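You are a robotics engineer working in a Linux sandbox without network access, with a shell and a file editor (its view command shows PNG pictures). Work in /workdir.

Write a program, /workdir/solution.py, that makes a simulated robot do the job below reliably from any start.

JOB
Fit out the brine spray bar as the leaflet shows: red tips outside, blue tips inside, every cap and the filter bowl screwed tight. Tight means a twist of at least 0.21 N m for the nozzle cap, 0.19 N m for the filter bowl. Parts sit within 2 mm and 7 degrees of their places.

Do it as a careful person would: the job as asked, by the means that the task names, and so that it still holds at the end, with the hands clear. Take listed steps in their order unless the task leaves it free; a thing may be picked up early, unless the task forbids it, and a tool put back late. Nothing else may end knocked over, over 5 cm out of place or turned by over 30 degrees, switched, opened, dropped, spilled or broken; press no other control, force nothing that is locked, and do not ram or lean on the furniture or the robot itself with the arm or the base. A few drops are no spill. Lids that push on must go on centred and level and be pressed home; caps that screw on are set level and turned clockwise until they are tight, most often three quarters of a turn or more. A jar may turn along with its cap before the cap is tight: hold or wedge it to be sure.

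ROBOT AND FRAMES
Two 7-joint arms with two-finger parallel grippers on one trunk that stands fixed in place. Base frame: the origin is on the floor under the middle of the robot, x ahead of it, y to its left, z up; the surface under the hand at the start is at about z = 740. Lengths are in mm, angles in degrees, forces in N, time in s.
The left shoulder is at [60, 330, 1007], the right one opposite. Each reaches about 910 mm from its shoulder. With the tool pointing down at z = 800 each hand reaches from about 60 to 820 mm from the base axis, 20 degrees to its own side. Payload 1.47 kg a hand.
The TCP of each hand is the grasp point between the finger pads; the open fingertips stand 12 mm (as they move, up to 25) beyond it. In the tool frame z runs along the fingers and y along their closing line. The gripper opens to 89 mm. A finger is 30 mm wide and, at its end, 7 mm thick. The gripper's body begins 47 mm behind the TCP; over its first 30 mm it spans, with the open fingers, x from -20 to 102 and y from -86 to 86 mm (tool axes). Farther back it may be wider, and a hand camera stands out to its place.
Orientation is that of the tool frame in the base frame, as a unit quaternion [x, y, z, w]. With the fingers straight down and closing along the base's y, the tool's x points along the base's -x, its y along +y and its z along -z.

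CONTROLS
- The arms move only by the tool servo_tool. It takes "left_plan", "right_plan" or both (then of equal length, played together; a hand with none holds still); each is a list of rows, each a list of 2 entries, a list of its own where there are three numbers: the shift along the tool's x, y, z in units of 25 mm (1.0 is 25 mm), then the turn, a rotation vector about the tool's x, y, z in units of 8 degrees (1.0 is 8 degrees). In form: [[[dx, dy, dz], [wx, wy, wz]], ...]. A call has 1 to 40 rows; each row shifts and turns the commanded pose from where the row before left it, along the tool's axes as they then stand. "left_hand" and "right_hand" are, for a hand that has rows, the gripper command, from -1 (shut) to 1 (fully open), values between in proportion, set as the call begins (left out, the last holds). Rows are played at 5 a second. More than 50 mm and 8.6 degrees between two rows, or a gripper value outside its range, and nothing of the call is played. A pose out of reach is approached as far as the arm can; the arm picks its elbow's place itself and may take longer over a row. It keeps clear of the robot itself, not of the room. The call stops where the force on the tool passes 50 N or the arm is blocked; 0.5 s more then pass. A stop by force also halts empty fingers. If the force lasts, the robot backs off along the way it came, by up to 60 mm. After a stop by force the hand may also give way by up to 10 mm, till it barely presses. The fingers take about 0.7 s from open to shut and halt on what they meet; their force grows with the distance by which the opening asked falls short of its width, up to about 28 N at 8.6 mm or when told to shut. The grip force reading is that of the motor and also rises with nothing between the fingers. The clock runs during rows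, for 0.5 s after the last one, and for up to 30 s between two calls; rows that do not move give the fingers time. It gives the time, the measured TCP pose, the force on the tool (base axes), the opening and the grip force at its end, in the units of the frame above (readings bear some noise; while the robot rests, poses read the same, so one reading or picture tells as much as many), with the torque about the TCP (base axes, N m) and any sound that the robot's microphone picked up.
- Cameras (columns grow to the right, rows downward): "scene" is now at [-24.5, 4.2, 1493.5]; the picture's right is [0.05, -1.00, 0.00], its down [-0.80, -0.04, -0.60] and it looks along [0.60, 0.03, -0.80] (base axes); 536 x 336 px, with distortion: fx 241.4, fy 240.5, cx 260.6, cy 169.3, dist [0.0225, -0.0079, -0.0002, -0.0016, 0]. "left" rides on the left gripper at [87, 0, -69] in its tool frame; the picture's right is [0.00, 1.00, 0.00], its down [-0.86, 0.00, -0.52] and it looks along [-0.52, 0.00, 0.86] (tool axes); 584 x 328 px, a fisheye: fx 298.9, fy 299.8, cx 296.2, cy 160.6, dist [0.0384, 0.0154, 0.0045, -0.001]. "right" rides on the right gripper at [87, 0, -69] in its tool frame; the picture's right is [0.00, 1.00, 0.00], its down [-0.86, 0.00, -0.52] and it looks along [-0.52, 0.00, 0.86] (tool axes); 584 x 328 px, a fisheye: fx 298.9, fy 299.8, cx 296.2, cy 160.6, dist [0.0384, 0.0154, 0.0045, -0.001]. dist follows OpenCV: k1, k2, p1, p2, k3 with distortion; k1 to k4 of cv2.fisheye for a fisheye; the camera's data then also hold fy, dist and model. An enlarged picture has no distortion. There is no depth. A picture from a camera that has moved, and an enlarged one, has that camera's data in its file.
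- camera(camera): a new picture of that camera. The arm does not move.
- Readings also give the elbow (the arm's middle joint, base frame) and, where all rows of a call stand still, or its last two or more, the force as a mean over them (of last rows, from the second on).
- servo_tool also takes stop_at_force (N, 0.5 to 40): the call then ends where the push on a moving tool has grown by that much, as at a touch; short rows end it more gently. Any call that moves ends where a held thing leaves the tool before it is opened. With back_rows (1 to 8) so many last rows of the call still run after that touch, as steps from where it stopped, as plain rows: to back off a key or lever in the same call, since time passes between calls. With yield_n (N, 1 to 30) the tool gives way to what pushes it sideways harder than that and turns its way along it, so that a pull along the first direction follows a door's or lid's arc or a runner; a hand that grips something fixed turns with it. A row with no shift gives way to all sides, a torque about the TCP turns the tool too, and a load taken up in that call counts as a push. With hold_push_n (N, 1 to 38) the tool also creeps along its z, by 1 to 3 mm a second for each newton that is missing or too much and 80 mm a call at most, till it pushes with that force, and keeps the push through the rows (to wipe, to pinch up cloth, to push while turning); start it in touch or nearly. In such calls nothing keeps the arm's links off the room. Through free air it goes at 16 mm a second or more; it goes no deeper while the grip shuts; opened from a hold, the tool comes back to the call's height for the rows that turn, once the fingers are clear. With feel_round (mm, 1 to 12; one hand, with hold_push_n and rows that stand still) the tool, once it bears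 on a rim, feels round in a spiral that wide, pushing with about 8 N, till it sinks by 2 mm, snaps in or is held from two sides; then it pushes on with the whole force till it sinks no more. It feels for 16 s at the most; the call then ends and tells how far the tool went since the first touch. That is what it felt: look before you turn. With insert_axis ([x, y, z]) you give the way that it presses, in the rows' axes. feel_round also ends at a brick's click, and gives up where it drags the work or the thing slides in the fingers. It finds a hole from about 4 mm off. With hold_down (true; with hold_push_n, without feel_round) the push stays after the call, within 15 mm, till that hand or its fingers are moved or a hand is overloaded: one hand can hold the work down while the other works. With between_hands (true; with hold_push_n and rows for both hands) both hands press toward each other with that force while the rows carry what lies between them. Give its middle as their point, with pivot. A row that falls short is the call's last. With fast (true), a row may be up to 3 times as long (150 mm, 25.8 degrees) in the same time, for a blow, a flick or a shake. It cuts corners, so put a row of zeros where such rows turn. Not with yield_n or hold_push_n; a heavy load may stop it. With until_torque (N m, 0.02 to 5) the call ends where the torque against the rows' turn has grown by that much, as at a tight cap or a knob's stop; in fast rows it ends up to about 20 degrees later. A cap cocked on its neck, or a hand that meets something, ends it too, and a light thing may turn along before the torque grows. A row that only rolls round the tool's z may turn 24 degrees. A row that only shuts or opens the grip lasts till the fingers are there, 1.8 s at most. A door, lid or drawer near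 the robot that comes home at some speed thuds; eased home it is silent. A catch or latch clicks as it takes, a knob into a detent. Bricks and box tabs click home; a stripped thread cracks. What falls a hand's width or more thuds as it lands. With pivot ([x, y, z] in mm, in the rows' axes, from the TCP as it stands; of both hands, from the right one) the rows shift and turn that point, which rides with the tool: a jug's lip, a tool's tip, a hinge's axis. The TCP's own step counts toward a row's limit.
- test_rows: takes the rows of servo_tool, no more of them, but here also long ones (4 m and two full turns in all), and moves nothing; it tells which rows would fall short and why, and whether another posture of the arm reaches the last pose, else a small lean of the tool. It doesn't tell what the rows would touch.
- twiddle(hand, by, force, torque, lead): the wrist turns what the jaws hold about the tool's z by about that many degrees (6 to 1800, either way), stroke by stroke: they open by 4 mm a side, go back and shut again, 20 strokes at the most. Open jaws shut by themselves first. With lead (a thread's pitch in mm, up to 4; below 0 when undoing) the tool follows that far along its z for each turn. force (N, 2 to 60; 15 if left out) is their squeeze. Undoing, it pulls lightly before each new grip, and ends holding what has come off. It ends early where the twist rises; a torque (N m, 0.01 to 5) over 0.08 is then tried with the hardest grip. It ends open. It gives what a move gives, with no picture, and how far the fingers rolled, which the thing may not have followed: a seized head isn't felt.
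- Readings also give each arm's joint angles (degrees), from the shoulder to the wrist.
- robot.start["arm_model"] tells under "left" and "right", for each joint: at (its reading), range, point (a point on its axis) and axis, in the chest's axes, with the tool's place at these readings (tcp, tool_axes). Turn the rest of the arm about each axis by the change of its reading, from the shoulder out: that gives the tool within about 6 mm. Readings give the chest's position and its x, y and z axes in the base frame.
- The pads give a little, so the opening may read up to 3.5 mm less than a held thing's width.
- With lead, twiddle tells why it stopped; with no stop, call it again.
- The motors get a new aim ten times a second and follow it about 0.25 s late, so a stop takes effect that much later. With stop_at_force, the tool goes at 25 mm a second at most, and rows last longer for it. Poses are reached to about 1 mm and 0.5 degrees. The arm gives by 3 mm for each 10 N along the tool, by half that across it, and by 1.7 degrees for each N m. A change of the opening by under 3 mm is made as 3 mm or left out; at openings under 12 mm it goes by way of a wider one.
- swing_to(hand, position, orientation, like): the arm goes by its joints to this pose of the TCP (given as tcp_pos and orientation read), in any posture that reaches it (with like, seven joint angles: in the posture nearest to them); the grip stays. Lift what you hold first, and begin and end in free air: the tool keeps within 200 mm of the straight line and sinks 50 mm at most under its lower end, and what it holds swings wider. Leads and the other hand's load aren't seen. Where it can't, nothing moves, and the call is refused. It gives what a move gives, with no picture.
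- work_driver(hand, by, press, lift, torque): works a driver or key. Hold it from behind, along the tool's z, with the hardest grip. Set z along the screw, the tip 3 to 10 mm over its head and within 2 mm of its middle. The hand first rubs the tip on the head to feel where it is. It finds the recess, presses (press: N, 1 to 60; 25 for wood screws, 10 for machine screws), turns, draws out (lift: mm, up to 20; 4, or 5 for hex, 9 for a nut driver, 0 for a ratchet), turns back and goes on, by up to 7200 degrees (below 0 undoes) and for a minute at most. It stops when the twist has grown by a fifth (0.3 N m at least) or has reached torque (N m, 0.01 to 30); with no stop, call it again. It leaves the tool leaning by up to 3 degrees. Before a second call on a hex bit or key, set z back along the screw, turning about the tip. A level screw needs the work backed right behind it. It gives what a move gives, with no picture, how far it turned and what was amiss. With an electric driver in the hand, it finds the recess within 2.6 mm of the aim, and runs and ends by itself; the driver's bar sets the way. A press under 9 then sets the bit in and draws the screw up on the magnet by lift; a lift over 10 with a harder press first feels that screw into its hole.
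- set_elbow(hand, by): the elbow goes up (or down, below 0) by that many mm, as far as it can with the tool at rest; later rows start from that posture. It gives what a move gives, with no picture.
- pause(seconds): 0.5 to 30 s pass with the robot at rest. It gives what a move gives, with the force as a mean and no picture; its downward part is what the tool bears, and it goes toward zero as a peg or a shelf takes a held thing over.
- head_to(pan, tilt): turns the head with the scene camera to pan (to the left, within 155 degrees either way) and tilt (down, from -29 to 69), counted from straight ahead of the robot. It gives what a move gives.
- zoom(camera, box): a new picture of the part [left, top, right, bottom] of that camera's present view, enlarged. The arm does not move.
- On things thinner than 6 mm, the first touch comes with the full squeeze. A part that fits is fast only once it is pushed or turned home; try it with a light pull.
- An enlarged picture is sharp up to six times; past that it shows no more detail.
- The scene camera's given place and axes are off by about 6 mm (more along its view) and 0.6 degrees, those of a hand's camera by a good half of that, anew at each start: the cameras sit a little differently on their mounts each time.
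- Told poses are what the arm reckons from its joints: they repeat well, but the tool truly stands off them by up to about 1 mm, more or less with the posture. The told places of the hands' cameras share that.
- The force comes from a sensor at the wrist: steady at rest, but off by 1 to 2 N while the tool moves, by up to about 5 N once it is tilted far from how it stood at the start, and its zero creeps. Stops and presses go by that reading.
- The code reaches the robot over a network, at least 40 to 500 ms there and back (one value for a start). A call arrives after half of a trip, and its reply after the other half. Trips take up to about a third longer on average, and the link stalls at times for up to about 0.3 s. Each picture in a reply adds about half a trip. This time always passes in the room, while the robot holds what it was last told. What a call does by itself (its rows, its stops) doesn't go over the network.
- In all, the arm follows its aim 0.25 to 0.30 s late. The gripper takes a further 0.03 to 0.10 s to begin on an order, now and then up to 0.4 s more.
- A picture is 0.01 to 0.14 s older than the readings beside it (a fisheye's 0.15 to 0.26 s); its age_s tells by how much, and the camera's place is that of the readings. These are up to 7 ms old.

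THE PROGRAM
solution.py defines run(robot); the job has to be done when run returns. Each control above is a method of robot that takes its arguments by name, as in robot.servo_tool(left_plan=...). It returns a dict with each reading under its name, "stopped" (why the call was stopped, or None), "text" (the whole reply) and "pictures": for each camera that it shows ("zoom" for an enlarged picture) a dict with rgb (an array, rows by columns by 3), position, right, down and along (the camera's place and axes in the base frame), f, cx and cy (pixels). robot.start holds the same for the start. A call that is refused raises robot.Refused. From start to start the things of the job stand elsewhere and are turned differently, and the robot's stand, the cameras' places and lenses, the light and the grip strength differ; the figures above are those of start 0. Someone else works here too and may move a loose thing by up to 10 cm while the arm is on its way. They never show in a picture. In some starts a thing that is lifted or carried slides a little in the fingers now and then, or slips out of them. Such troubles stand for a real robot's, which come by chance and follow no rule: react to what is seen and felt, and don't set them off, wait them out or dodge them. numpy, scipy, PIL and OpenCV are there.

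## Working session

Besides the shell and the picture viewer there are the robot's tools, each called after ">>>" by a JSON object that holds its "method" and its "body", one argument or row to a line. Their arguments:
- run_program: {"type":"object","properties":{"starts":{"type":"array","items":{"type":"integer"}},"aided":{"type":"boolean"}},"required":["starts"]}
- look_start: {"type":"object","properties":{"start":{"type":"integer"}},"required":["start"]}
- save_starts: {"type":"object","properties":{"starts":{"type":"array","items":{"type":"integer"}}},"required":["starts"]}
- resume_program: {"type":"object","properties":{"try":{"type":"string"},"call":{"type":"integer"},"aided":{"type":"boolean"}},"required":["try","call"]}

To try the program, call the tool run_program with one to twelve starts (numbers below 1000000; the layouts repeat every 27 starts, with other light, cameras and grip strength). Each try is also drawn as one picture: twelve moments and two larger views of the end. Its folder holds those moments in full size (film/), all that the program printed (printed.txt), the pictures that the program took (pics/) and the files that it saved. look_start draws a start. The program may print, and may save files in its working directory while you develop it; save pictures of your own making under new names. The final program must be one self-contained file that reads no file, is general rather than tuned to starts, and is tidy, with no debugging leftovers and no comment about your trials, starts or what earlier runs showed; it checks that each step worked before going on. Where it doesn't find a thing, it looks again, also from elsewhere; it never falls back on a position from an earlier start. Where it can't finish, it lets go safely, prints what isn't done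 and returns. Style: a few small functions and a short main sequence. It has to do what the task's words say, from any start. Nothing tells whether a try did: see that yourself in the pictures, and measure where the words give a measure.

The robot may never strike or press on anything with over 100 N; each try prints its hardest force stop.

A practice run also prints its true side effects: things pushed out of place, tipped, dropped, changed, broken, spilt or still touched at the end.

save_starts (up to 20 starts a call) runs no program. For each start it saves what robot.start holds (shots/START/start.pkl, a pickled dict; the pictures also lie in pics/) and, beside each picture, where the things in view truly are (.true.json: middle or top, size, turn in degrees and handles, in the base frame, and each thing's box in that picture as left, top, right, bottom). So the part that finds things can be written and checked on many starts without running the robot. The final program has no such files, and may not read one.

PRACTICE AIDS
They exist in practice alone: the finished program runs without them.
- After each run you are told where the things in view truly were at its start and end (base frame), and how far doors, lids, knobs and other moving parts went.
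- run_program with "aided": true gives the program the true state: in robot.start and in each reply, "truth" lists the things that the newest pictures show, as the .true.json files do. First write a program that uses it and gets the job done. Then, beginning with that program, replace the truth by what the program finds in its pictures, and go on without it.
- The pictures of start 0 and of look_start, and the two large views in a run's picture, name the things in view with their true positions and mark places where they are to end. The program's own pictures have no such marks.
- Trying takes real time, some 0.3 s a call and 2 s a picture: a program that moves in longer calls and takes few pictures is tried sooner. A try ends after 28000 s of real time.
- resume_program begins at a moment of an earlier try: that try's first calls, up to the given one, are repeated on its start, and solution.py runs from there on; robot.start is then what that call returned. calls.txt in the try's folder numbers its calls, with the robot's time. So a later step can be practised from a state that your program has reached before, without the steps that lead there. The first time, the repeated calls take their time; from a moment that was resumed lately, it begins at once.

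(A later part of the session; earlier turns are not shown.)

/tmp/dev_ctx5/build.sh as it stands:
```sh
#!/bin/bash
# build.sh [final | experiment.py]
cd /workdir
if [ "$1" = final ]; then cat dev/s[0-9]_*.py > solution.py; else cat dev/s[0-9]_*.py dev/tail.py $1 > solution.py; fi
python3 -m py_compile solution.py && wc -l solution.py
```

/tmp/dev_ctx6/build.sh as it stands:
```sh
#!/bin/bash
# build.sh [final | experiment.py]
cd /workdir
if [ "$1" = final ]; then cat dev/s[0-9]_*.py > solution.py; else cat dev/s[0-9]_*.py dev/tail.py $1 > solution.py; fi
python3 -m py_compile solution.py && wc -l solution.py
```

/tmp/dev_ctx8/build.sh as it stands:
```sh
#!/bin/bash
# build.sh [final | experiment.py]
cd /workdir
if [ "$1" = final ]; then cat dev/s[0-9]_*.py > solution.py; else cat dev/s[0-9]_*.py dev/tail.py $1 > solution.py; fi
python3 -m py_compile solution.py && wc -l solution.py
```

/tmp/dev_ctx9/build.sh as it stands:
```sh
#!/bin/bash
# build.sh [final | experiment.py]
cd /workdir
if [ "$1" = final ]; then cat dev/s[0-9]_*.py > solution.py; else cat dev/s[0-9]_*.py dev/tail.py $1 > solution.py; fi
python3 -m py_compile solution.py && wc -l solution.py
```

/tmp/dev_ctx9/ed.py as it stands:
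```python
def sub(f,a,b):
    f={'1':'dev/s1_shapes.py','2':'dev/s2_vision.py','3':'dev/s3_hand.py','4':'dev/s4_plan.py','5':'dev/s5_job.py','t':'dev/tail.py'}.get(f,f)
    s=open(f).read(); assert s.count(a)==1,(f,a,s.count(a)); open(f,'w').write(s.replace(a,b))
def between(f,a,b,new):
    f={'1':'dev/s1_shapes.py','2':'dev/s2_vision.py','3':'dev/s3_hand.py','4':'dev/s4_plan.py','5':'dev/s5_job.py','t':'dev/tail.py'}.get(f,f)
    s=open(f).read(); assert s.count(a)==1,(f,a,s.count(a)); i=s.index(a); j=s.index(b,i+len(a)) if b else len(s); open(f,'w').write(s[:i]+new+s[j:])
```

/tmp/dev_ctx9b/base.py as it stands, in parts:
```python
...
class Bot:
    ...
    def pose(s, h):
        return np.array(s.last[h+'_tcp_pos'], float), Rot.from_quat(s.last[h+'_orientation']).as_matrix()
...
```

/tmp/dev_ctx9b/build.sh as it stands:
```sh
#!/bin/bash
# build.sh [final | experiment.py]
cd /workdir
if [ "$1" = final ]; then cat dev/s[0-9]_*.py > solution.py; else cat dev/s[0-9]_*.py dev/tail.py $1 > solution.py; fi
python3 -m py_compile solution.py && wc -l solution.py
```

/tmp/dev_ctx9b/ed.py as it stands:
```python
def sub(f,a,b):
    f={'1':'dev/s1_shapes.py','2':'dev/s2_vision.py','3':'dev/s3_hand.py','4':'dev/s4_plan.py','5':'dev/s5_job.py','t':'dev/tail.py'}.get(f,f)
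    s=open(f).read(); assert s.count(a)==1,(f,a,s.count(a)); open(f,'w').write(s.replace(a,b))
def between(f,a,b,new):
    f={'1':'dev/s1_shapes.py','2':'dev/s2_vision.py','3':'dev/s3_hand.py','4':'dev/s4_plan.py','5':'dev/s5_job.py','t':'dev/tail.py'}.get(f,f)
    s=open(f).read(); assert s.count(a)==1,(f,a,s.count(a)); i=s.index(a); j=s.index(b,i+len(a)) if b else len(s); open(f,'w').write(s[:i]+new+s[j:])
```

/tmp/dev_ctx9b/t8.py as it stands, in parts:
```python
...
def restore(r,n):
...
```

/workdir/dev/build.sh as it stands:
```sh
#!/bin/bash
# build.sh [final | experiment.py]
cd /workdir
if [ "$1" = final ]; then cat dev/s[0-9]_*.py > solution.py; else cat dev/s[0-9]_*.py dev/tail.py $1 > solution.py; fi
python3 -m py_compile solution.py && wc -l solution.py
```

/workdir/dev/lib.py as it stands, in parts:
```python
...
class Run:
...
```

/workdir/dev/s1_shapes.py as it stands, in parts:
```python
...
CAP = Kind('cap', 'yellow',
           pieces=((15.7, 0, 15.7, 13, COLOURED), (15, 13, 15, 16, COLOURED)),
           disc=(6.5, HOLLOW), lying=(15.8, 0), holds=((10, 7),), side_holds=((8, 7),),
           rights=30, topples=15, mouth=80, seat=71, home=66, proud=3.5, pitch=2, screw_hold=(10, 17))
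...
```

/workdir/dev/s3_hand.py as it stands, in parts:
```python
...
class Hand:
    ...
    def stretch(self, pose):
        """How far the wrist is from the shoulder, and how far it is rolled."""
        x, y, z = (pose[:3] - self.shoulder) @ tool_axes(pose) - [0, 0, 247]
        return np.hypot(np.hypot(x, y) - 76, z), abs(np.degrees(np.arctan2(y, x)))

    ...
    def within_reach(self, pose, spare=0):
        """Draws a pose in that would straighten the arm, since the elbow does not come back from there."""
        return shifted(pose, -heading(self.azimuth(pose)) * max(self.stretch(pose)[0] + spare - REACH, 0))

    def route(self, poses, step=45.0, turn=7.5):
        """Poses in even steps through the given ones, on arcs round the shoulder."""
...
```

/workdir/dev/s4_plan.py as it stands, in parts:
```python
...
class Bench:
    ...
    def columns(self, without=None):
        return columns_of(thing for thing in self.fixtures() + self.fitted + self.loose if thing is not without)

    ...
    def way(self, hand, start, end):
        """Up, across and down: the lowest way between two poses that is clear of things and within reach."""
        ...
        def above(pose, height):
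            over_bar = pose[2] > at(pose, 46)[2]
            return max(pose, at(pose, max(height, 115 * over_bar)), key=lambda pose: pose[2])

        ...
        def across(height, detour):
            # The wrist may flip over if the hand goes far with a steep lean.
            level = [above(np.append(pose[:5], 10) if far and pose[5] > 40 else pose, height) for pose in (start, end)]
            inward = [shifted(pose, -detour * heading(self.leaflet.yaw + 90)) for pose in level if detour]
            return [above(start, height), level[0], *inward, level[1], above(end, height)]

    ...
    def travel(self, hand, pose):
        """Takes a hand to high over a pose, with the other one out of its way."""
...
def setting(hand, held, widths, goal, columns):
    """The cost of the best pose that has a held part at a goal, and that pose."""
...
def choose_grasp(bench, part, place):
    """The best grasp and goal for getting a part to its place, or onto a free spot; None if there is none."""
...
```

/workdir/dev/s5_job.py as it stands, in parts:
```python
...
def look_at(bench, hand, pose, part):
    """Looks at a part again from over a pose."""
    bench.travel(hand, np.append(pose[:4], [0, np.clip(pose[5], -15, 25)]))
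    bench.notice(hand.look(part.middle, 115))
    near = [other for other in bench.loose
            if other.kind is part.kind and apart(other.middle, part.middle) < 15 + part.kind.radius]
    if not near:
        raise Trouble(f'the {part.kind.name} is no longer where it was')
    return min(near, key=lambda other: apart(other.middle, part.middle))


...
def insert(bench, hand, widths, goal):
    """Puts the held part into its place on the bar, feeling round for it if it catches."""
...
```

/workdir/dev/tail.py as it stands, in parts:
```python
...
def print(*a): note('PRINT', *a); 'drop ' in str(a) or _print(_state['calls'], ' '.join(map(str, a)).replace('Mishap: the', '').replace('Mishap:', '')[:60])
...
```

```bash
cd /workdir && export OMP_NUM_THREADS=1 && python3 - <<'E'
import sys; sys.path.insert(0,'dev')
from ed import *
sub('4','''            level = [above(np.append(pose[:5], 10) if far and pose[5] > 40 else pose, height) for pose in (start, end)]
''','''            level = [np.append(pose[:5], 10) if far and pose[5] > 40 else pose for pose in (start, end)]
            level = [hand.within_reach(above(pose, height)) for pose in level]
''')
sub('5','''    bench.travel(hand, np.append(pose[:4], [0, np.clip(pose[5], -15, 25)]))
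''','''    bench.travel(hand, hand.within_reach(np.append(pose[:4], [0, np.clip(pose[5], -15, 25)])))
''')
E
dev/build.sh; cat > /tmp/far.py <<'E'
import sys; sys.path.insert(0,'dev')
from t8 import *
r=Run('041_start70'); b=restore(r,591)
part=[p for p in b.loose if p.kind is CAP][0]
for h in b.hands: h.eye=np.array([87,0,-69.]); print(h.side,h.aim)
g,goal=choose_grasp(b,part,335); h=g.hand
print(g.pose,goal)
end=setting(h,g.held,g.widths,goal,b.columns(without=part))[1]
there,onward=b.way(h,h.aim,g.pose),b.way(h,g.pose,end)
for p in h.route([h.aim,*there,g.pose,*onward,end],200,40): print(p.round(),np.round(h.stretch(p)))
E
python3 /tmp/far.py
```

```text
1649 solution.py
left [ 214.65  621.72 1050.    242.1     0.      0.  ]
right [ 753.02 -181.21  890.    269.91    0.      0.  ]
[ 883.15 -222.43  766.65  219.81    0.     60.  ] Goal(spot=array([459.37, -80.04, 740.  ]), place=None, tilt=0)
[ 753. -181.  890.  270.    0.    0.] [646.  78.]
[ 753. -181.  890.  270.    0.    0.] [646.  78.]
[ 753. -181.  890.  270.    0.    0.] [646.  78.]
[ 778. -206.  886.  245.    0.    5.] [652.  56.]
[ 803. -233.  881.  220.    0.   10.] [647.  34.]
[ 843. -228.  881.  220.    0.   35.] [608.  42.]
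[ 883. -222.  880.  220.    0.   60.] [603.  62.]
[ 883. -222.  767.  220.    0.   60.] [619.  72.]
[ 883. -222.  880.  220.    0.   60.] [603.  62.]
[ 843. -228.  881.  220.    0.   35.] [608.  42.]
[ 803. -233.  881.  220.    0.   10.] [647.  34.]
[ 691. -158.  881.  237.   -0.   10.] [558.  43.]
[ 575. -110.  881.  253.   -0.   10.] [471.  52.]
[459. -91. 881. 270.  -0.  10.] [386.  62.]
[459. -91. 881. 270.  -0.  35.] [342.  73.]
[459. -91. 880. 270.  -0.  60.] [324.  89.]
[459. -91. 767. 270.  -0.  60.] [343. 103.]
```

```bash
cd /workdir && python3 dev/resume.py 041_start70 591 | tail -c 100
```

```text
dProcess(args=['dev/build.sh', 'dev/xr.py '], returncode=0, stdout='1668 solution.py\n', stderr='')
```

>>> {"method": "resume_program", "body": {
  "try": "041_start70",
  "call": 591
}}

```text
start 70: the program ran to its end; ended at 1872 s after 293 calls; force stops 0; side effects: none; picture: runs/043_start70/film.png
truly, at the start (base frame, mm): tip strainer middle [690.0, 461.0, 754.0], turned -15.0 degrees; red spray tip middle [743.0, 262.0, 749.0], turned -177.0 degrees; tip strainer middle [749.0, 107.0, 754.0], turned 7.0 degrees; blue spray tip middle [628.0, -92.0, 749.0], turned -39.0 degrees; tip strainer middle [475.0, 55.0, 754.0], turned 60.0 degrees; blue spray tip middle [625.0, -298.0, 749.0], turned -49.0 degrees; tip strainer middle [763.0, 322.0, 754.0], turned 153.0 degrees; red spray tip middle [533.0, -153.0, 749.0], turned 98.0 degrees; filter screen middle [655.0, 53.0, 770.0], turned -29.0 degrees; nozzle cap middle [629.0, 527.0, 748.0], turned 17.0 degrees; nozzle cap middle [763.0, 386.0, 748.0], turned 54.0 degrees; nozzle cap middle [840.0, -147.0, 748.0], turned -178.0 degrees; nozzle cap middle [596.0, -201.0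, 748.0], turned 93.0 degrees; filter bowl middle [671.0, 290.0, 765.0], turned 70.0 degrees; strainer block middle [590.0, 220.0, 749.0], turned -90.0 degrees
truly, at the end (base frame, mm): red spray tip middle [700.0, 125.0, 825.0], turned 179.0 degrees; blue spray tip middle [700.0, 44.0, 825.0], turned -44.0 degrees; blue spray tip middle [700.0, -35.0, 825.0], turned -24.0 degrees; red spray tip middle [700.0, -115.0, 825.0], turned 99.0 degrees; filter screen middle [700.0, 220.0, 822.0], turned -38.0 degrees; nozzle cap middle [700.0, 125.0, 814.0], turned 126.0 degrees; nozzle cap middle [700.0, 45.0, 814.0], turned -104.0 degrees; nozzle cap middle [700.0, -115.0, 814.0], turned 78.0 degrees; nozzle cap middle [700.0, -35.0, 814.0], turned -38.0 degrees; filter bowl middle [700.0, 220.0, 826.0], turned 113.0 degrees
```

```bash
cd /workdir && W=220 dev/lg 043_start70 30 100 "inspect" | head -44; dev/build.sh
```

```text
 30 1293 place_fixture -> F[[859.9 155.7] -99.9] 
 30 1293 place_fixture -> F[[589.9 217.7] 90.0] 
 30 1293 detect V19 -> (<cap [896.12, -220.51, 748.0] t0.0 b-109 s0.89>, <filter screen [656.58, 50.02, 770.0] t0.0 b93 s0.51>, <filter bowl [672.01, 287.98, 765.4] t94.0 b74 s0.88>) 
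 30 1293 detect V22 -> (<filter screen [654.95, 52.0, 770.0] t0.0 b113 s0.67>, <filter bowl [670.17, 289.34, 765.4] t94.0 b70 s0.99>) 
 30 1293 detect V27 -> (<cap [893.32, -216.73, 748.0] t0.0 b175 s0.98>, <filter screen [653.72, 52.23, 770.0] t0.0 b179 s0.66>, <filter bowl [669.25, 290.24, 765.4] t94.0 b70 s0.75>) 
 30 1293 detect V30 -> (<filter screen [652.76, 51.17, 770.0] t0.0 b-95 s0.63>) 
 30 1293 <take_stock -> None 
 30 1293 > work (fit, cap, 335)
 31 1293 choose_grasp <cap [893.32, -216.73, 748.0] t0.0 b175 s0.98> 335 -> (G[right [882.6 -214.8 766.7 169.8 0. 60. ] rel162 (43, 31) held[-10.7 -0. 18.7] c16], Goal[[498.7 -280.2] None 0]) (1.0s)
 32 1298 > look_at right [882.6 -214.8 766.7 169.8 0. 60. ] <cap [893.32, -216.73, 748.0] t0.0 b175 s0.98>
 34 1306 elbow [4, 69, 21, 33, -33, 57, 30] e1064 -> at [863.5 -218.8 880.7 169.8 -0. 25.2] w63.4 F[-0.3, -0.8, 0.2] Tz0.03 q[4, 69, 21, 33, -33, 57, 30] e1065
 35 1306 detect V35 -> (<cap [891.39, -214.82, 748.01] t0.0 b153 s1.00>) 
 35 1306 <look_at -> <cap [891.39, -214.82, 748.01] t0.0 b153 s1.00> 
 36 1306 choose_grasp <cap [891.39, -214.82, 748.01] t0.0 b153 s1.00> 335 -> (G[right [880.6 -214.8 766.7 179.8 0. 60. ] rel172 (43, 31) held[-10.7 0. 18.7] c15], Goal[[498.7 -280.2] None 0]) (1.0s)
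 36 1306 > take G[right [880.6 -214.8 766.7 179.8 0. 60. ] rel172 (43, 31) held[-10.7 0. 18.7] c15]
 40 1314 elbow [16, 60, -23, 64, -72, -7, 91] e1111 -> at [880.9 -215.2 880.3 179.7 0.2 60.1] w43.2 F[-0.3, -1.1, 0.6] Tz0.11 q[16, 60, -23, 64, -72, -7, 91] e1111
 43 1321 refine V43 <cap [891.39, -214.82, 748.01] t0.0 b153 s1.00> -> <cap [892.04, -215.69, 748.01] t0.0 b99 s0.78> 
 43 1321 refine V43 <cap [892.04, -215.69, 748.01] t0.0 b99 s0.78> -> <cap [892.07, -215.68, 747.87] t0.0 b96 s0.81> 
 47 1325 settle [881.2 -215.7 766.7 179.8 0. 60. ] -> None at [881.4 -215.4 766.6 179.8 0.3 59.7] w43.2 F[-0.4, -1.2, 0.7] Tz0.12 q[24, 82, -52, 52, -58, -17, 108] e1013 
 48 1327 grip 0 -> None w31.7 gf27.8 
 50 1330 > set_down right (43, 31) Goal[[498.7 -280.2] None 0]
 54 1342 refine V54 <cap [498.78, -281.61, 789.25] t0.3 b1 s0.78> -> <cap [498.98, -282.04, 789.46] t0.3 b13 s0.77> 
 54 1342 examine_load -> None <cap [-10.85, 0.46, 18.68] t120.3 b-0 s0.77>[0.864, -0.001, -0.504] 
 56 1344 detect V56 -> (<filter screen [682.54, -112.54, 752.5] t90.0 b105 s0.65>) 
 57 1347 feel [488.1 -281.6 772.8 190. -0.1 59.7] -> False at [488.8 -282.4 773.7 190. -0.1 59.6] w31.7 F[-0.5, -1.5, 0.7] Tz0.15 q[-25, 49, 26, 159, -4, -81, -25] e1163 
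 58 1349 stopped: in row 7 (right hand): the force on the tool changed by as much as 
 58 1349 feel [488.1 -281.6 762.8 190. -0.1 59.7] -> True at [488.2 -281.9 765.9 189.9 -0. 59.6] w31.7 F[-0.7, -1.4, 1.1] Tz0.13 q[-25, 51, 25, 158, -5, -82, -25] e1153 
 60 1353 > look_at right [488.1 -281.6 766.8 190. -0.1 59.7] <cap [498.72, -280.52, 747.08] t0.2 b25 s0.77>
 63 1358 detect V63 -> (<cap [498.29, -279.5, 748.0] t0.0 b-10 s0.99>) 
 63 1358 <look_at -> <cap [498.29, -279.5, 748.0] t0.0 b-10 s0.99> 
 63 1358 > work (fit, cap, 335)
 64 1358 choose_grasp <cap [498.29, -279.5, 748.0] t0.0 b-10 s0.99> 335 -> (G[right [498.3 -279.5 767.7 189.8 0. 0. ] rel183 (43, 31) held[-0. -0. 19.7] c-2], Goal[[699.4 -115. ] 335 0.0]) 
 65 1361 > look_at right [498.3 -279.5 767.7 189.8 0. 0. ] <cap [498.29, -279.5, 748.0] t0.0 b-10 s0.99>
 67 1363 detect V67 -> (<cap [498.63, -279.51, 748.0] t0.0 b-14 s0.99>) 
 67 1363 <look_at -> <cap [498.63, -279.51, 748.0] t0.0 b-14 s0.99> 
 68 1363 choose_grasp <cap [498.63, -279.51, 748.0] t0.0 b-14 s0.99> 335 -> (G[right [498.6 -279.5 767.7 189.8 0. 0. ] rel183 (43, 31) held[-0. -0. 19.7] c-2], Goal[[699.4 -115. ] 335 0.0]) 
 68 1363 > take G[right [498.6 -279.5 767.7 189.8 0. 0. ] rel183 (43, 31) held[-0. -0. 19.7] c-2]
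 74 1375 refine V74 <cap [498.63, -279.51, 748.0] t0.0 b-14 s0.99> -> <cap [498.67, -280.06, 748.01] t0.0 b-0 s0.97> 
 74 1375 refine V74 <cap [498.67, -280.06, 748.01] t0.0 b-0 s0.97> -> <cap [498.89, -280.03, 748.25] t0.0 b-0 s1.00> 
 78 1380 settle [498.7 -280.1 767.7 189.8 0. 0. ] -> None at [498.7 -280.3 768.1 189.5 -0.6 0.2] w42.8 F[-0.6, -0.9, -0.2] Tz0.0 q[43, 20, -36, 134, 23, 32, -20] e1269 
 79 1381 grip 0 -> None w32.0 gf27.9 
 81 1385 > insert right (43, 31) Goal[[699.4 -115. ] 335 0.0]
 84 1392 refine V84 <cap [699.25, -115.6, 862.71] t0.3 b80 s0.97> -> <cap [699.19, -115.64, 862.71] t0.3 b95 s0.96> 
 84 1392 examine_load -> None <cap [-0.36, -0.05, 20.59] t179.7 b-16 s0.96>[0.005, -0.001, -1.0] 
1649 solution.py
```

>>> {"method": "run_program", "body": {
  "starts": [85,86,87,88,89,90,91,92]
}}

```text
start 85: the program ran to its end; ended at 1467 s after 754 calls; force stops 0; side effects: none; picture: runs/044_start85/film.png
truly, at the start (base frame, mm): tip strainer middle [395.0, 24.0, 754.0], turned -49.0 degrees; red spray tip middle [276.0, -282.0, 749.0], turned -43.0 degrees; tip strainer middle [423.0, 139.0, 754.0], turned -39.0 degrees; blue spray tip middle [412.0, -85.0, 749.0], turned 150.0 degrees; tip strainer middle [352.0, 152.0, 754.0], turned 161.0 degrees; blue spray tip middle [419.0, -121.0, 749.0], turned -1.0 degrees; tip strainer middle [495.0, -301.0, 754.0], turned 142.0 degrees; red spray tip middle [242.0, -30.0, 749.0], turned 110.0 degrees; filter screen middle [420.0, 81.0, 770.0], turned 48.0 degrees; nozzle cap middle [308.0, -197.0, 748.0], turned -127.0 degrees; nozzle cap middle [548.0, 66.0, 748.0], turned -66.0 degrees; nozzle cap middle [232.0, -335.0, 748.0], turned 123.0 degrees; nozzle cap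 middle [325.0, -270.0, 748.0], turned 100.0 degrees; filter bowl middle [235.0, -105.0, 765.0], turned 108.0 degrees; strainer block middle [340.0, 20.0, 749.0], turned -90.0 degrees; leaflet middle [673.0, -255.0, 873.0], turned -100.0 degrees
truly, at the end (base frame, mm): tip strainer middle [450.0, -235.0, 802.0], turned -60.0 degrees; red spray tip middle [450.0, -315.0, 825.0], turned -55.0 degrees; tip strainer middle [450.0, -155.0, 802.0], turned -52.0 degrees; blue spray tip middle [450.0, -155.0, 825.0], turned 118.0 degrees; tip strainer middle [449.0, -75.0, 802.0], turned 147.0 degrees; blue spray tip middle [450.0, -235.0, 825.0], turned -59.0 degrees; tip strainer middle [450.0, -315.0, 802.0], turned 137.0 degrees; red spray tip middle [450.0, -75.0, 825.0], turned 118.0 degrees; filter screen middle [450.0, 20.0, 822.0], turned 49.0 degrees; nozzle cap middle [450.0, -155.0, 814.0], turned 73.0 degrees; nozzle cap middle [450.0, -75.0, 814.0], turned 116.0 degrees; nozzle cap middle [450.0, -315.0, 814.0], turned 21.0 degrees; nozzle cap middle [450.0, -235.0, 814.0], turned 11.0 degrees; filter bowl middle [450.0, 20.0, 826.0], turned -106.0 degrees

start 86: the program ran to its end; ended at 1467 s after 751 calls; force stops 0; side effects: none; picture: runs/044_start86/film.png
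truly, at the start (base frame, mm): tip strainer middle [547.0, 318.0, 754.0], turned 90.0 degrees; red spray tip middle [458.0, 124.0, 749.0], turned -176.0 degrees; tip strainer middle [584.0, 385.0, 754.0], turned -132.0 degrees; blue spray tip middle [583.0, -36.0, 749.0], turned -7.0 degrees; tip strainer middle [588.0, 245.0, 754.0], turned -128.0 degrees; blue spray tip middle [519.0, -165.0, 749.0], turned -119.0 degrees; tip strainer middle [578.0, -153.0, 754.0], turned 142.0 degrees; red spray tip middle [467.0, -117.0, 749.0], turned -81.0 degrees; filter screen middle [431.0, -13.0, 770.0], turned -74.0 degrees; nozzle cap middle [485.0, 206.0, 748.0], turned -95.0 degrees; nozzle cap middle [475.0, 71.0, 748.0], turned 77.0 degrees; nozzle cap middle [702.0, -141.0, 748.0], turned -103.0 degrees; nozzle cap middle [586.0, -321.0, 748.0], turned 30.0 degrees; filter bowl middle [693.0, 168.0, 765.0], turned 127.0 degrees; strainer block middle [540.0, 120.0, 749.0], turned -90.0 degrees
truly, at the end (base frame, mm): tip strainer middle [650.0, -56.0, 802.0], turned 88.0 degrees; red spray tip middle [650.0, 25.0, 825.0], turned -171.0 degrees; tip strainer middle [650.0, 25.0, 802.0], turned -130.0 degrees; blue spray tip middle [650.0, -55.0, 825.0], turned -9.0 degrees; tip strainer middle [650.0, -135.0, 802.0], turned 100.0 degrees; blue spray tip middle [650.0, -135.0, 825.0], turned -131.0 degrees; tip strainer middle [650.0, -215.0, 802.0], turned 147.0 degrees; red spray tip middle [650.0, -215.0, 825.0], turned -74.0 degrees; filter screen middle [650.0, 120.0, 822.0], turned -74.0 degrees; nozzle cap middle [650.0, 25.0, 814.0], turned 86.0 degrees; nozzle cap middle [650.0, -55.0, 814.0], turned -89.0 degrees; nozzle cap middle [650.0, -135.0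, 814.0], turned 2.0 degrees; nozzle cap middle [650.0, -215.0, 814.0], turned -88.0 degrees; filter bowl middle [650.0, 120.0, 826.0], turned -128.0 degrees

start 87: the program ran to its end; ended at 1783 s after 829 calls; force stops 0; side effects: none; picture: runs/044_start87/film.png
truly, at the start (base frame, mm): tip strainer middle [750.0, 178.0, 754.0], turned 27.0 degrees; red spray tip middle [708.0, -311.0, 749.0], turned 138.0 degrees; tip strainer middle [655.0, 5.0, 754.0], turned -58.0 degrees; blue spray tip middle [596.0, -30.0, 749.0], turned -42.0 degrees; tip strainer middle [640.0, 413.0, 754.0], turned 45.0 degrees; tip strainer middle [652.0, -139.0, 754.0], turned 153.0 degrees; red spray tip middle [579.0, -316.0, 749.0], turned -167.0 degrees; filter screen middle [624.0, -189.0, 770.0], turned -106.0 degrees; nozzle cap middle [671.0, 188.0, 748.0], turned 19.0 degrees; nozzle cap middle [498.0, -38.0, 748.0], turned 153.0 degrees; nozzle cap middle [586.0, -86.0, 748.0], turned -83.0 degrees; nozzle cap middle [539.0, -152.0, 748.0], turned 66.0 degrees; filter bowl middle [505.0, 180.0, 765.0], turned 12.0 degrees; strainer block middle [590.0, 120.0, 749.0], turned -90.0 degrees
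truly, at the end (base frame, mm): tip strainer middle [700.0, 25.0, 802.0], turned 33.0 degrees; red spray tip middle [700.0, 24.0, 825.0], turned -104.0 degrees; blue spray tip middle [700.0, -55.0, 825.0], turned -37.0 degrees; tip strainer middle [700.0, -215.0, 802.0], turned 43.0 degrees; blue spray tip middle [700.0, -136.0, 825.0], turned 92.0 degrees; tip strainer middle [700.0, -135.0, 802.0], turned 122.0 degrees; red spray tip middle [700.0, -215.0, 825.0], turned -176.0 degrees; filter screen middle [700.0, 120.0, 822.0], turned -46.0 degrees; nozzle cap middle [700.0, 25.0, 814.0], turned -157.0 degrees; nozzle cap middle [700.0, -55.0, 814.0], turned -27.0 degrees; nozzle cap middle [700.0, -135.0, 814.0], turned 66.0 degrees; nozzle cap middle [700.0, -215.0, 814.0], turned -118.0 degrees; filter bowl middle [700.0, 120.0, 826.0], turned -126.0 degrees

start 88: the program ran to its end; ended at 1698 s after 856 calls; force stops 0; side effects: none; picture: runs/044_start88/film.png
truly, at the start (base frame, mm): tip strainer middle [644.0, -32.0, 754.0], turned -131.0 degrees; red spray tip middle [642.0, -411.0, 749.0], turned -146.0 degrees; tip strainer middle [375.0, -19.0, 754.0], turned 70.0 degrees; blue spray tip middle [605.0, -340.0, 749.0], turned -75.0 degrees; tip strainer middle [563.0, -68.0, 754.0], turned 140.0 degrees; blue spray tip middle [568.0, -361.0, 749.0], turned -20.0 degrees; tip strainer middle [444.0, -294.0, 754.0], turned 83.0 degrees; red spray tip middle [442.0, -429.0, 749.0], turned 104.0 degrees; filter screen middle [382.0, 238.0, 770.0], turned -82.0 degrees; nozzle cap middle [664.0, 286.0, 748.0], turned 43.0 degrees; nozzle cap middle [579.0, 223.0, 748.0], turned -101.0 degrees; nozzle cap middle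 [468.0, -344.0, 748.0], turned -9.0 degrees; nozzle cap middle [525.0, -119.0, 748.0], turned 175.0 degrees; filter bowl middle [475.0, -200.0, 765.0], turned 99.0 degrees; strainer block middle [490.0, 70.0, 749.0], turned -90.0 degrees; leaflet middle [828.0, -164.0, 873.0], turned -103.0 degrees
truly, at the end (base frame, mm): red spray tip middle [600.0, -25.0, 825.0], turned -158.0 degrees; tip strainer middle [600.0, -185.0, 802.0], turned 71.0 degrees; blue spray tip middle [600.0, -105.0, 825.0], turned -74.0 degrees; tip strainer middle [600.0, -105.0, 802.0], turned 151.0 degrees; blue spray tip middle [600.0, -185.0, 825.0], turned -17.0 degrees; tip strainer middle [600.0, -266.0, 802.0], turned 87.0 degrees; red spray tip middle [600.0, -265.0, 825.0], turned 91.0 degrees; filter screen middle [600.0, 70.0, 822.0], turned -75.0 degrees; nozzle cap middle [600.0, -25.0, 814.0], turned -172.0 degrees; nozzle cap middle [600.0, -105.0, 814.0], turned 72.0 degrees; nozzle cap middle [600.0, -265.0, 814.0], turned 167.0 degrees; nozzle cap middle [600.0, -185.0, 814.0], turned -54.0 degrees; filter bowl middle [600.0, 70.0, 826.0], turned -163.0 degrees
445  cap is not between the fingers.
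755  right hand did not get to where it was sent.
758  right hand did not get to where it was sent.

start 89: the program ran to its end; ended at 1414 s after 768 calls; force stops 0; side effects: none; picture: runs/044_start89/film.png
truly, at the start (base frame, mm): tip strainer middle [513.0, 43.0, 754.0], turned -92.0 degrees; red spray tip middle [690.0, -317.0, 749.0], turned 18.0 degrees; tip strainer middle [820.0, 146.0, 754.0], turned 4.0 degrees; blue spray tip middle [579.0, -413.0, 749.0], turned -12.0 degrees; tip strainer middle [532.0, 168.0, 754.0], turned -146.0 degrees; tip strainer middle [645.0, -28.0, 754.0], turned 22.0 degrees; red spray tip middle [758.0, -408.0, 749.0], turned -155.0 degrees; filter screen middle [579.0, -51.0, 770.0], turned 134.0 degrees; nozzle cap middle [607.0, 346.0, 748.0], turned -158.0 degrees; nozzle cap middle [552.0, 321.0, 748.0], turned -169.0 degrees; nozzle cap middle [646.0, -157.0, 748.0], turned 142.0 degrees; nozzle cap middle [747.0, -292.0, 748.0], turned -93.0 degrees; filter bowl middle [528.0, -144.0, 765.0], turned 162.0 degrees; strainer block middle [590.0, 120.0, 749.0], turned -90.0 degrees
truly, at the end (base frame, mm): tip strainer middle [700.0, -55.0, 802.0], turned -81.0 degrees; red spray tip middle [700.0, -215.0, 825.0], turned 13.0 degrees; tip strainer middle [700.0, -215.0, 802.0], turned 15.0 degrees; blue spray tip middle [700.0, -55.0, 825.0], turned -10.0 degrees; tip strainer middle [700.0, 25.0, 802.0], turned -134.0 degrees; tip strainer middle [700.0, -135.0, 802.0], turned 35.0 degrees; red spray tip middle [700.0, 25.0, 825.0], turned -166.0 degrees; filter screen middle [700.0, 120.0, 822.0], turned 124.0 degrees; nozzle cap middle [700.0, 25.0, 814.0], turned -14.0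 degrees; nozzle cap middle [700.0, -55.0, 814.0], turned -12.0 degrees; nozzle cap middle [700.0, -135.0, 814.0], turned -113.0 degrees; nozzle cap middle [700.0, -215.0, 814.0], turned 39.0 degrees; filter bowl middle [700.0, 120.0, 826.0], turned 3.0 degrees

start 90: the program ran to its end; ended at 1613 s after 817 calls; force stops 0; side effects: none; picture: runs/044_start90/film.png
truly, at the start (base frame, mm): tip strainer middle [514.0, 6.0, 754.0], turned 147.0 degrees; red spray tip middle [730.0, -356.0, 749.0], turned -88.0 degrees; tip strainer middle [447.0, 80.0, 754.0], turned 52.0 degrees; blue spray tip middle [440.0, -237.0, 749.0], turned 134.0 degrees; tip strainer middle [719.0, 247.0, 754.0], turned -37.0 degrees; blue spray tip middle [750.0, -165.0, 749.0], turned 31.0 degrees; tip strainer middle [445.0, 145.0, 754.0], turned 84.0 degrees; red spray tip middle [544.0, -370.0, 749.0], turned 31.0 degrees; filter screen middle [478.0, -61.0, 770.0], turned -15.0 degrees; nozzle cap middle [649.0, 309.0, 748.0], turned -62.0 degrees; nozzle cap middle [485.0, 286.0, 748.0], turned 38.0 degrees; nozzle cap middle [733.0, -76.0, 748.0], turned -128.0 degrees; nozzle cap middle [493.0, -237.0, 748.0], turned -65.0 degrees; filter bowl middle [571.0, -142.0, 765.0], turned 28.0 degrees; strainer block middle [540.0, 120.0, 749.0], turned -90.0 degrees
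truly, at the end (base frame, mm): tip strainer middle [650.0, -56.0, 802.0], turned 138.0 degrees; red spray tip middle [650.0, 25.0, 825.0], turned -92.0 degrees; tip strainer middle [650.0, -136.0, 802.0], turned 49.0 degrees; blue spray tip middle [650.0, -135.0, 825.0], turned 118.0 degrees; tip strainer middle [650.0, 25.0, 802.0], turned -35.0 degrees; blue spray tip middle [650.0, -56.0, 825.0], turned 18.0 degrees; tip strainer middle [650.0, -215.0, 802.0], turned 78.0 degrees; red spray tip middle [650.0, -215.0, 825.0], turned 26.0 degrees; filter screen middle [651.0, 120.0, 822.0], turned -15.0 degrees; nozzle cap middle [650.0, 25.0, 814.0], turned 91.0 degrees; nozzle cap middle [650.0, -55.0, 814.0], turned -140.0 degrees; nozzle cap middle [650.0, -135.0, 814.0], turned 51.0 degrees; nozzle cap middle [650.0, -215.0, 814.0], turned 108.0 degrees; filter bowl middle [650.0, 120.0, 826.0], turned -77.0 degrees
564  cap is not between the fingers.

start 91: the program ran to its end; ended at 1708 s after 861 calls; force stops 0; side effects: none; picture: runs/044_start91/film.png
truly, at the start (base frame, mm): tip strainer middle [432.0, 383.0, 754.0], turned 149.0 degrees; red spray tip middle [329.0, -226.0, 749.0], turned 4.0 degrees; tip strainer middle [529.0, 67.0, 754.0], turned -33.0 degrees; blue spray tip middle [413.0, -101.0, 749.0], turned 13.0 degrees; tip strainer middle [541.0, 261.0, 754.0], turned -149.0 degrees; blue spray tip middle [320.0, -80.0, 749.0], turned 48.0 degrees; tip strainer middle [521.0, 322.0, 754.0], turned -92.0 degrees; red spray tip middle [450.0, -345.0, 749.0], turned -37.0 degrees; filter screen middle [526.0, -18.0, 770.0], turned -65.0 degrees; nozzle cap middle [239.0, 163.0, 748.0], turned -50.0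 degrees; nozzle cap middle [233.0, 383.0, 748.0], turned 156.0 degrees; nozzle cap middle [384.0, -48.0, 748.0], turned 0.0 degrees; nozzle cap middle [533.0, -334.0, 748.0], turned 24.0 degrees; filter bowl middle [320.0, 62.0, 765.0], turned -3.0 degrees; leaflet middle [688.0, 1.0, 873.0], turned -83.0 degrees; strainer block middle [340.0, 220.0, 749.0], turned -90.0 degrees
truly, at the end (base frame, mm): tip strainer middle [451.0, 45.0, 802.0], turned 137.0 degrees; red spray tip middle [450.0, 125.0, 825.0], turned 18.0 degrees; tip strainer middle [451.0, -115.0, 802.0], turned -26.0 degrees; blue spray tip middle [450.0, -35.0, 825.0], turned -10.0 degrees; tip strainer middle [450.0, -35.0, 802.0], turned -149.0 degrees; blue spray tip middle [450.0, 45.0, 825.0], turned 54.0 degrees; tip strainer middle [450.0, 126.0, 802.0], turned -98.0 degrees; red spray tip middle [450.0, -115.0, 824.0], turned -47.0 degrees; filter screen middle [450.0, 220.0, 822.0], turned -75.0 degrees; nozzle cap middle [450.0, 45.0, 814.0], turned 149.0 degrees; nozzle cap middle [450.0, 125.0, 814.0], turned -17.0 degrees; nozzle cap middle [450.0, -35.0, 814.0], turned 176.0 degrees; nozzle cap middle [450.0, -115.0, 814.0], turned 169.0 degrees; filter bowl middle [450.0, 220.0, 826.0], turned -111.0 degrees
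469  cap slipped out of the fingers.

start 92: the program ran to its end; ended at 1539 s after 798 calls; force stops 0; side effects: none; picture: runs/044_start92/film.png
truly, at the start (base frame, mm): tip strainer middle [633.0, 267.0, 754.0], turned -168.0 degrees; red spray tip middle [650.0, 168.0, 749.0], turned -37.0 degrees; tip strainer middle [492.0, 154.0, 754.0], turned 160.0 degrees; blue spray tip middle [378.0, 21.0, 749.0], turned -159.0 degrees; tip strainer middle [380.0, -28.0, 754.0], turned 175.0 degrees; blue spray tip middle [388.0, -133.0, 749.0], turned -45.0 degrees; tip strainer middle [614.0, -199.0, 754.0], turned -14.0 degrees; red spray tip middle [322.0, 8.0, 749.0], turned -24.0 degrees; filter screen middle [616.0, 24.0, 770.0], turned 54.0 degrees; nozzle cap middle [547.0, 235.0, 748.0], turned 17.0 degrees; nozzle cap middle [367.0, 215.0, 748.0], turned -20.0 degrees; nozzle cap middle [481.0, -154.0, 748.0], turned -114.0 degrees; nozzle cap middle [499.0, -98.0, 748.0], turned -177.0 degrees; filter bowl middle [384.0, 343.0, 765.0], turned -72.0 degrees; strainer block middle [440.0, 170.0, 749.0], turned -90.0 degrees; leaflet middle [759.0, -78.0, 873.0], turned -92.0 degrees
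truly, at the end (base frame, mm): tip strainer middle [550.0, -85.0, 802.0], turned -180.0 degrees; red spray tip middle [550.0, 75.0, 825.0], turned -75.0 degrees; tip strainer middle [550.0, 75.0, 802.0], turned 155.0 degrees; blue spray tip middle [550.0, -5.0, 825.0], turned -177.0 degrees; tip strainer middle [550.0, -5.0, 802.0], turned 168.0 degrees; blue spray tip middle [550.0, -85.0, 825.0], turned -49.0 degrees; tip strainer middle [550.0, -165.0, 802.0], turned -11.0 degrees; red spray tip middle [550.0, -165.0, 824.0], turned -25.0 degrees; filter screen middle [550.0, 170.0, 822.0], turned 55.0 degrees; nozzle cap middle [550.0, 75.0, 814.0], turned -175.0 degrees; nozzle cap middle [550.0, -5.0, 814.0], turned -135.0 degrees; nozzle cap middle [550.0, -165.0, 814.0], turned 40.0 degrees; nozzle cap middle [550.0, -85.0, 814.0], turned 6.0 degrees; filter bowl middle [550.0, 170.0, 826.0], turned 66.0 degrees
648  filter bowl is no longer where it was.
```

```bash
cd /workdir; W=420 dev/lg 044_start88 735 765 "refine|inspect" | head -30; echo; grep -n "inspect.*blue" runs/044_start89/log.txt; ls runs/044_start89; ls runs/044_start89/film
```

```text
 735 1406 choose_grasp <filter bowl [401.63, -451.07, 774.01] t0.1 b-76 s0.99> 0 -> (G[right [401.6 -451. 766.3 230. 0. 0. ] rel250 (65, 53) held[-0. 0. -7.8] c2], Goal[[601. 69.6] 0 0.0]) 
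 736 1407 > look_at right [401.6 -451. 766.3 230. 0. 0. ] <filter bowl [401.63, -451.07, 774.01] t0.1 b-76 s0.99>
 738 1410 detect V738 -> (<filter bowl [401.55, -450.87, 774.01] t0.0 b-133 s0.78>) 
 738 1410 <look_at -> <filter bowl [401.55, -450.87, 774.01] t0.0 b-133 s0.78> 
 739 1410 choose_grasp <filter bowl [401.55, -450.87, 774.01] t0.0 b-133 s0.78> 0 -> (G[right [401.6 -450.9 766.3 230. 0. 0. ] rel250 (65, 53) held[-0. -0. -7.8] c2], Goal[[601. 69.6] 0 0.0]) 
 739 1410 > take G[right [401.6 -450.9 766.3 230. 0. 0. ] rel250 (65, 53) held[-0. -0. -7.8] c2]
 749 1426 settle [401.8 -450.2 766.3 230. 0. 0. ] -> None at [401.8 -449.5 766.9 230.1 0.4 0.2] w65.2 F[0.3, -1.1, -0.6] Tz-0.01 q[-29, 4, 9, 152, -2, 24, -68] e1295 
 750 1428 grip 0 -> None w53.6 gf23.7 
 752 1431 > insert right (65, 53) Goal[[601. 69.6] 0 0.0]
 755 1445 GO from [401.8 -450. 806.5 230. 0.2 0.1] to [601. 69.6 886.4 220. 0. 0.2] at [608.4 57. 892.6 219.3 1.5 -0.4] w48.4 F[1.2, -17.8, 8.9] Tz0.06 q[24, 48, 21, 62, -17, 74, 4] e1168 time_s: 1445.4 left_tcp_pos: [297.5, 561.5, 1050.5] left_orientation: [0.343, 0.939, 0.002, 0.0] left_force: [-0.1, 0.4, 0.2] left_mean force: [-0.19, 0.41, 0.17] left_torque: [-0.04, -0.01, -0.01] left_width: 37.1 left_grip_force: 
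 755 1445 ! insert Trouble('the right hand did not get to where it was sent')
 755 1445 ! work Trouble('the right hand did not get to where it was sent')
 755 1445 PRINT Mishap: the right hand did not get to where it was sent.
 755 1445 > recover 
 755 1445 > put_away right
 758 1459 GO from [607.6 57.8 893.5 219.4 1.5 -0.3] to [400.8 -450.3 806.4 60. 0. 0.2] at [400.1 -439.4 795.8 61.1 1.2 -0.6] w48.4 F[-0.2, -0.3, -0.8] Tz0.0 q[-7, -1, -11, 151, 1, 31, 100] e1301 time_s: 1459.2 left_tcp_pos: [297.7, 561.8, 1050.2] left_orientation: [0.343, 0.939, 0.001, -0.001] left_force: [-0.2, 0.4, 0.1] left_mean force: [-0.21, 0.38, 0.2] left_torque: [-0.05, -0.04, -0.01] left_width: 37.1 left_gri
 758 1459 ! put_away Trouble('the right hand did not get to where it was sent')
 758 1459 ! recover Trouble('the right hand did not get to where it was sent')
 758 1459 PRINT Mishap: the right hand did not get to where it was sent.
 758 1459 > recover 
 758 1459 > put_away right
 761 1465 stopped: in row 8 (right hand): the force on the tool changed by as much as 
 765 1472 park right -> None at [195.5 -631.5 1049.3 13.7 0.2 0.1] w60.0 F[-0.2, -0.6, -0.6] Tz-0.02 q[-33, -32, -25, 130, -13, 81, 114] e1280 

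229: 351    545   inspect right blue tip 175 -> True  
248: 383    588   inspect right blue tip 255 -> True  
calls.txt
film
film.png
log.txt
pics
printed.txt
solution.py
state.pkl
00_0s.png
01_43s.png
02_100s.png
03_148s.png
04_235s.png
05_325s.png
06_500s.png
07_699s.png
08_865s.png
09_1016s.png
10_1255s.png
11_1414s.png
```

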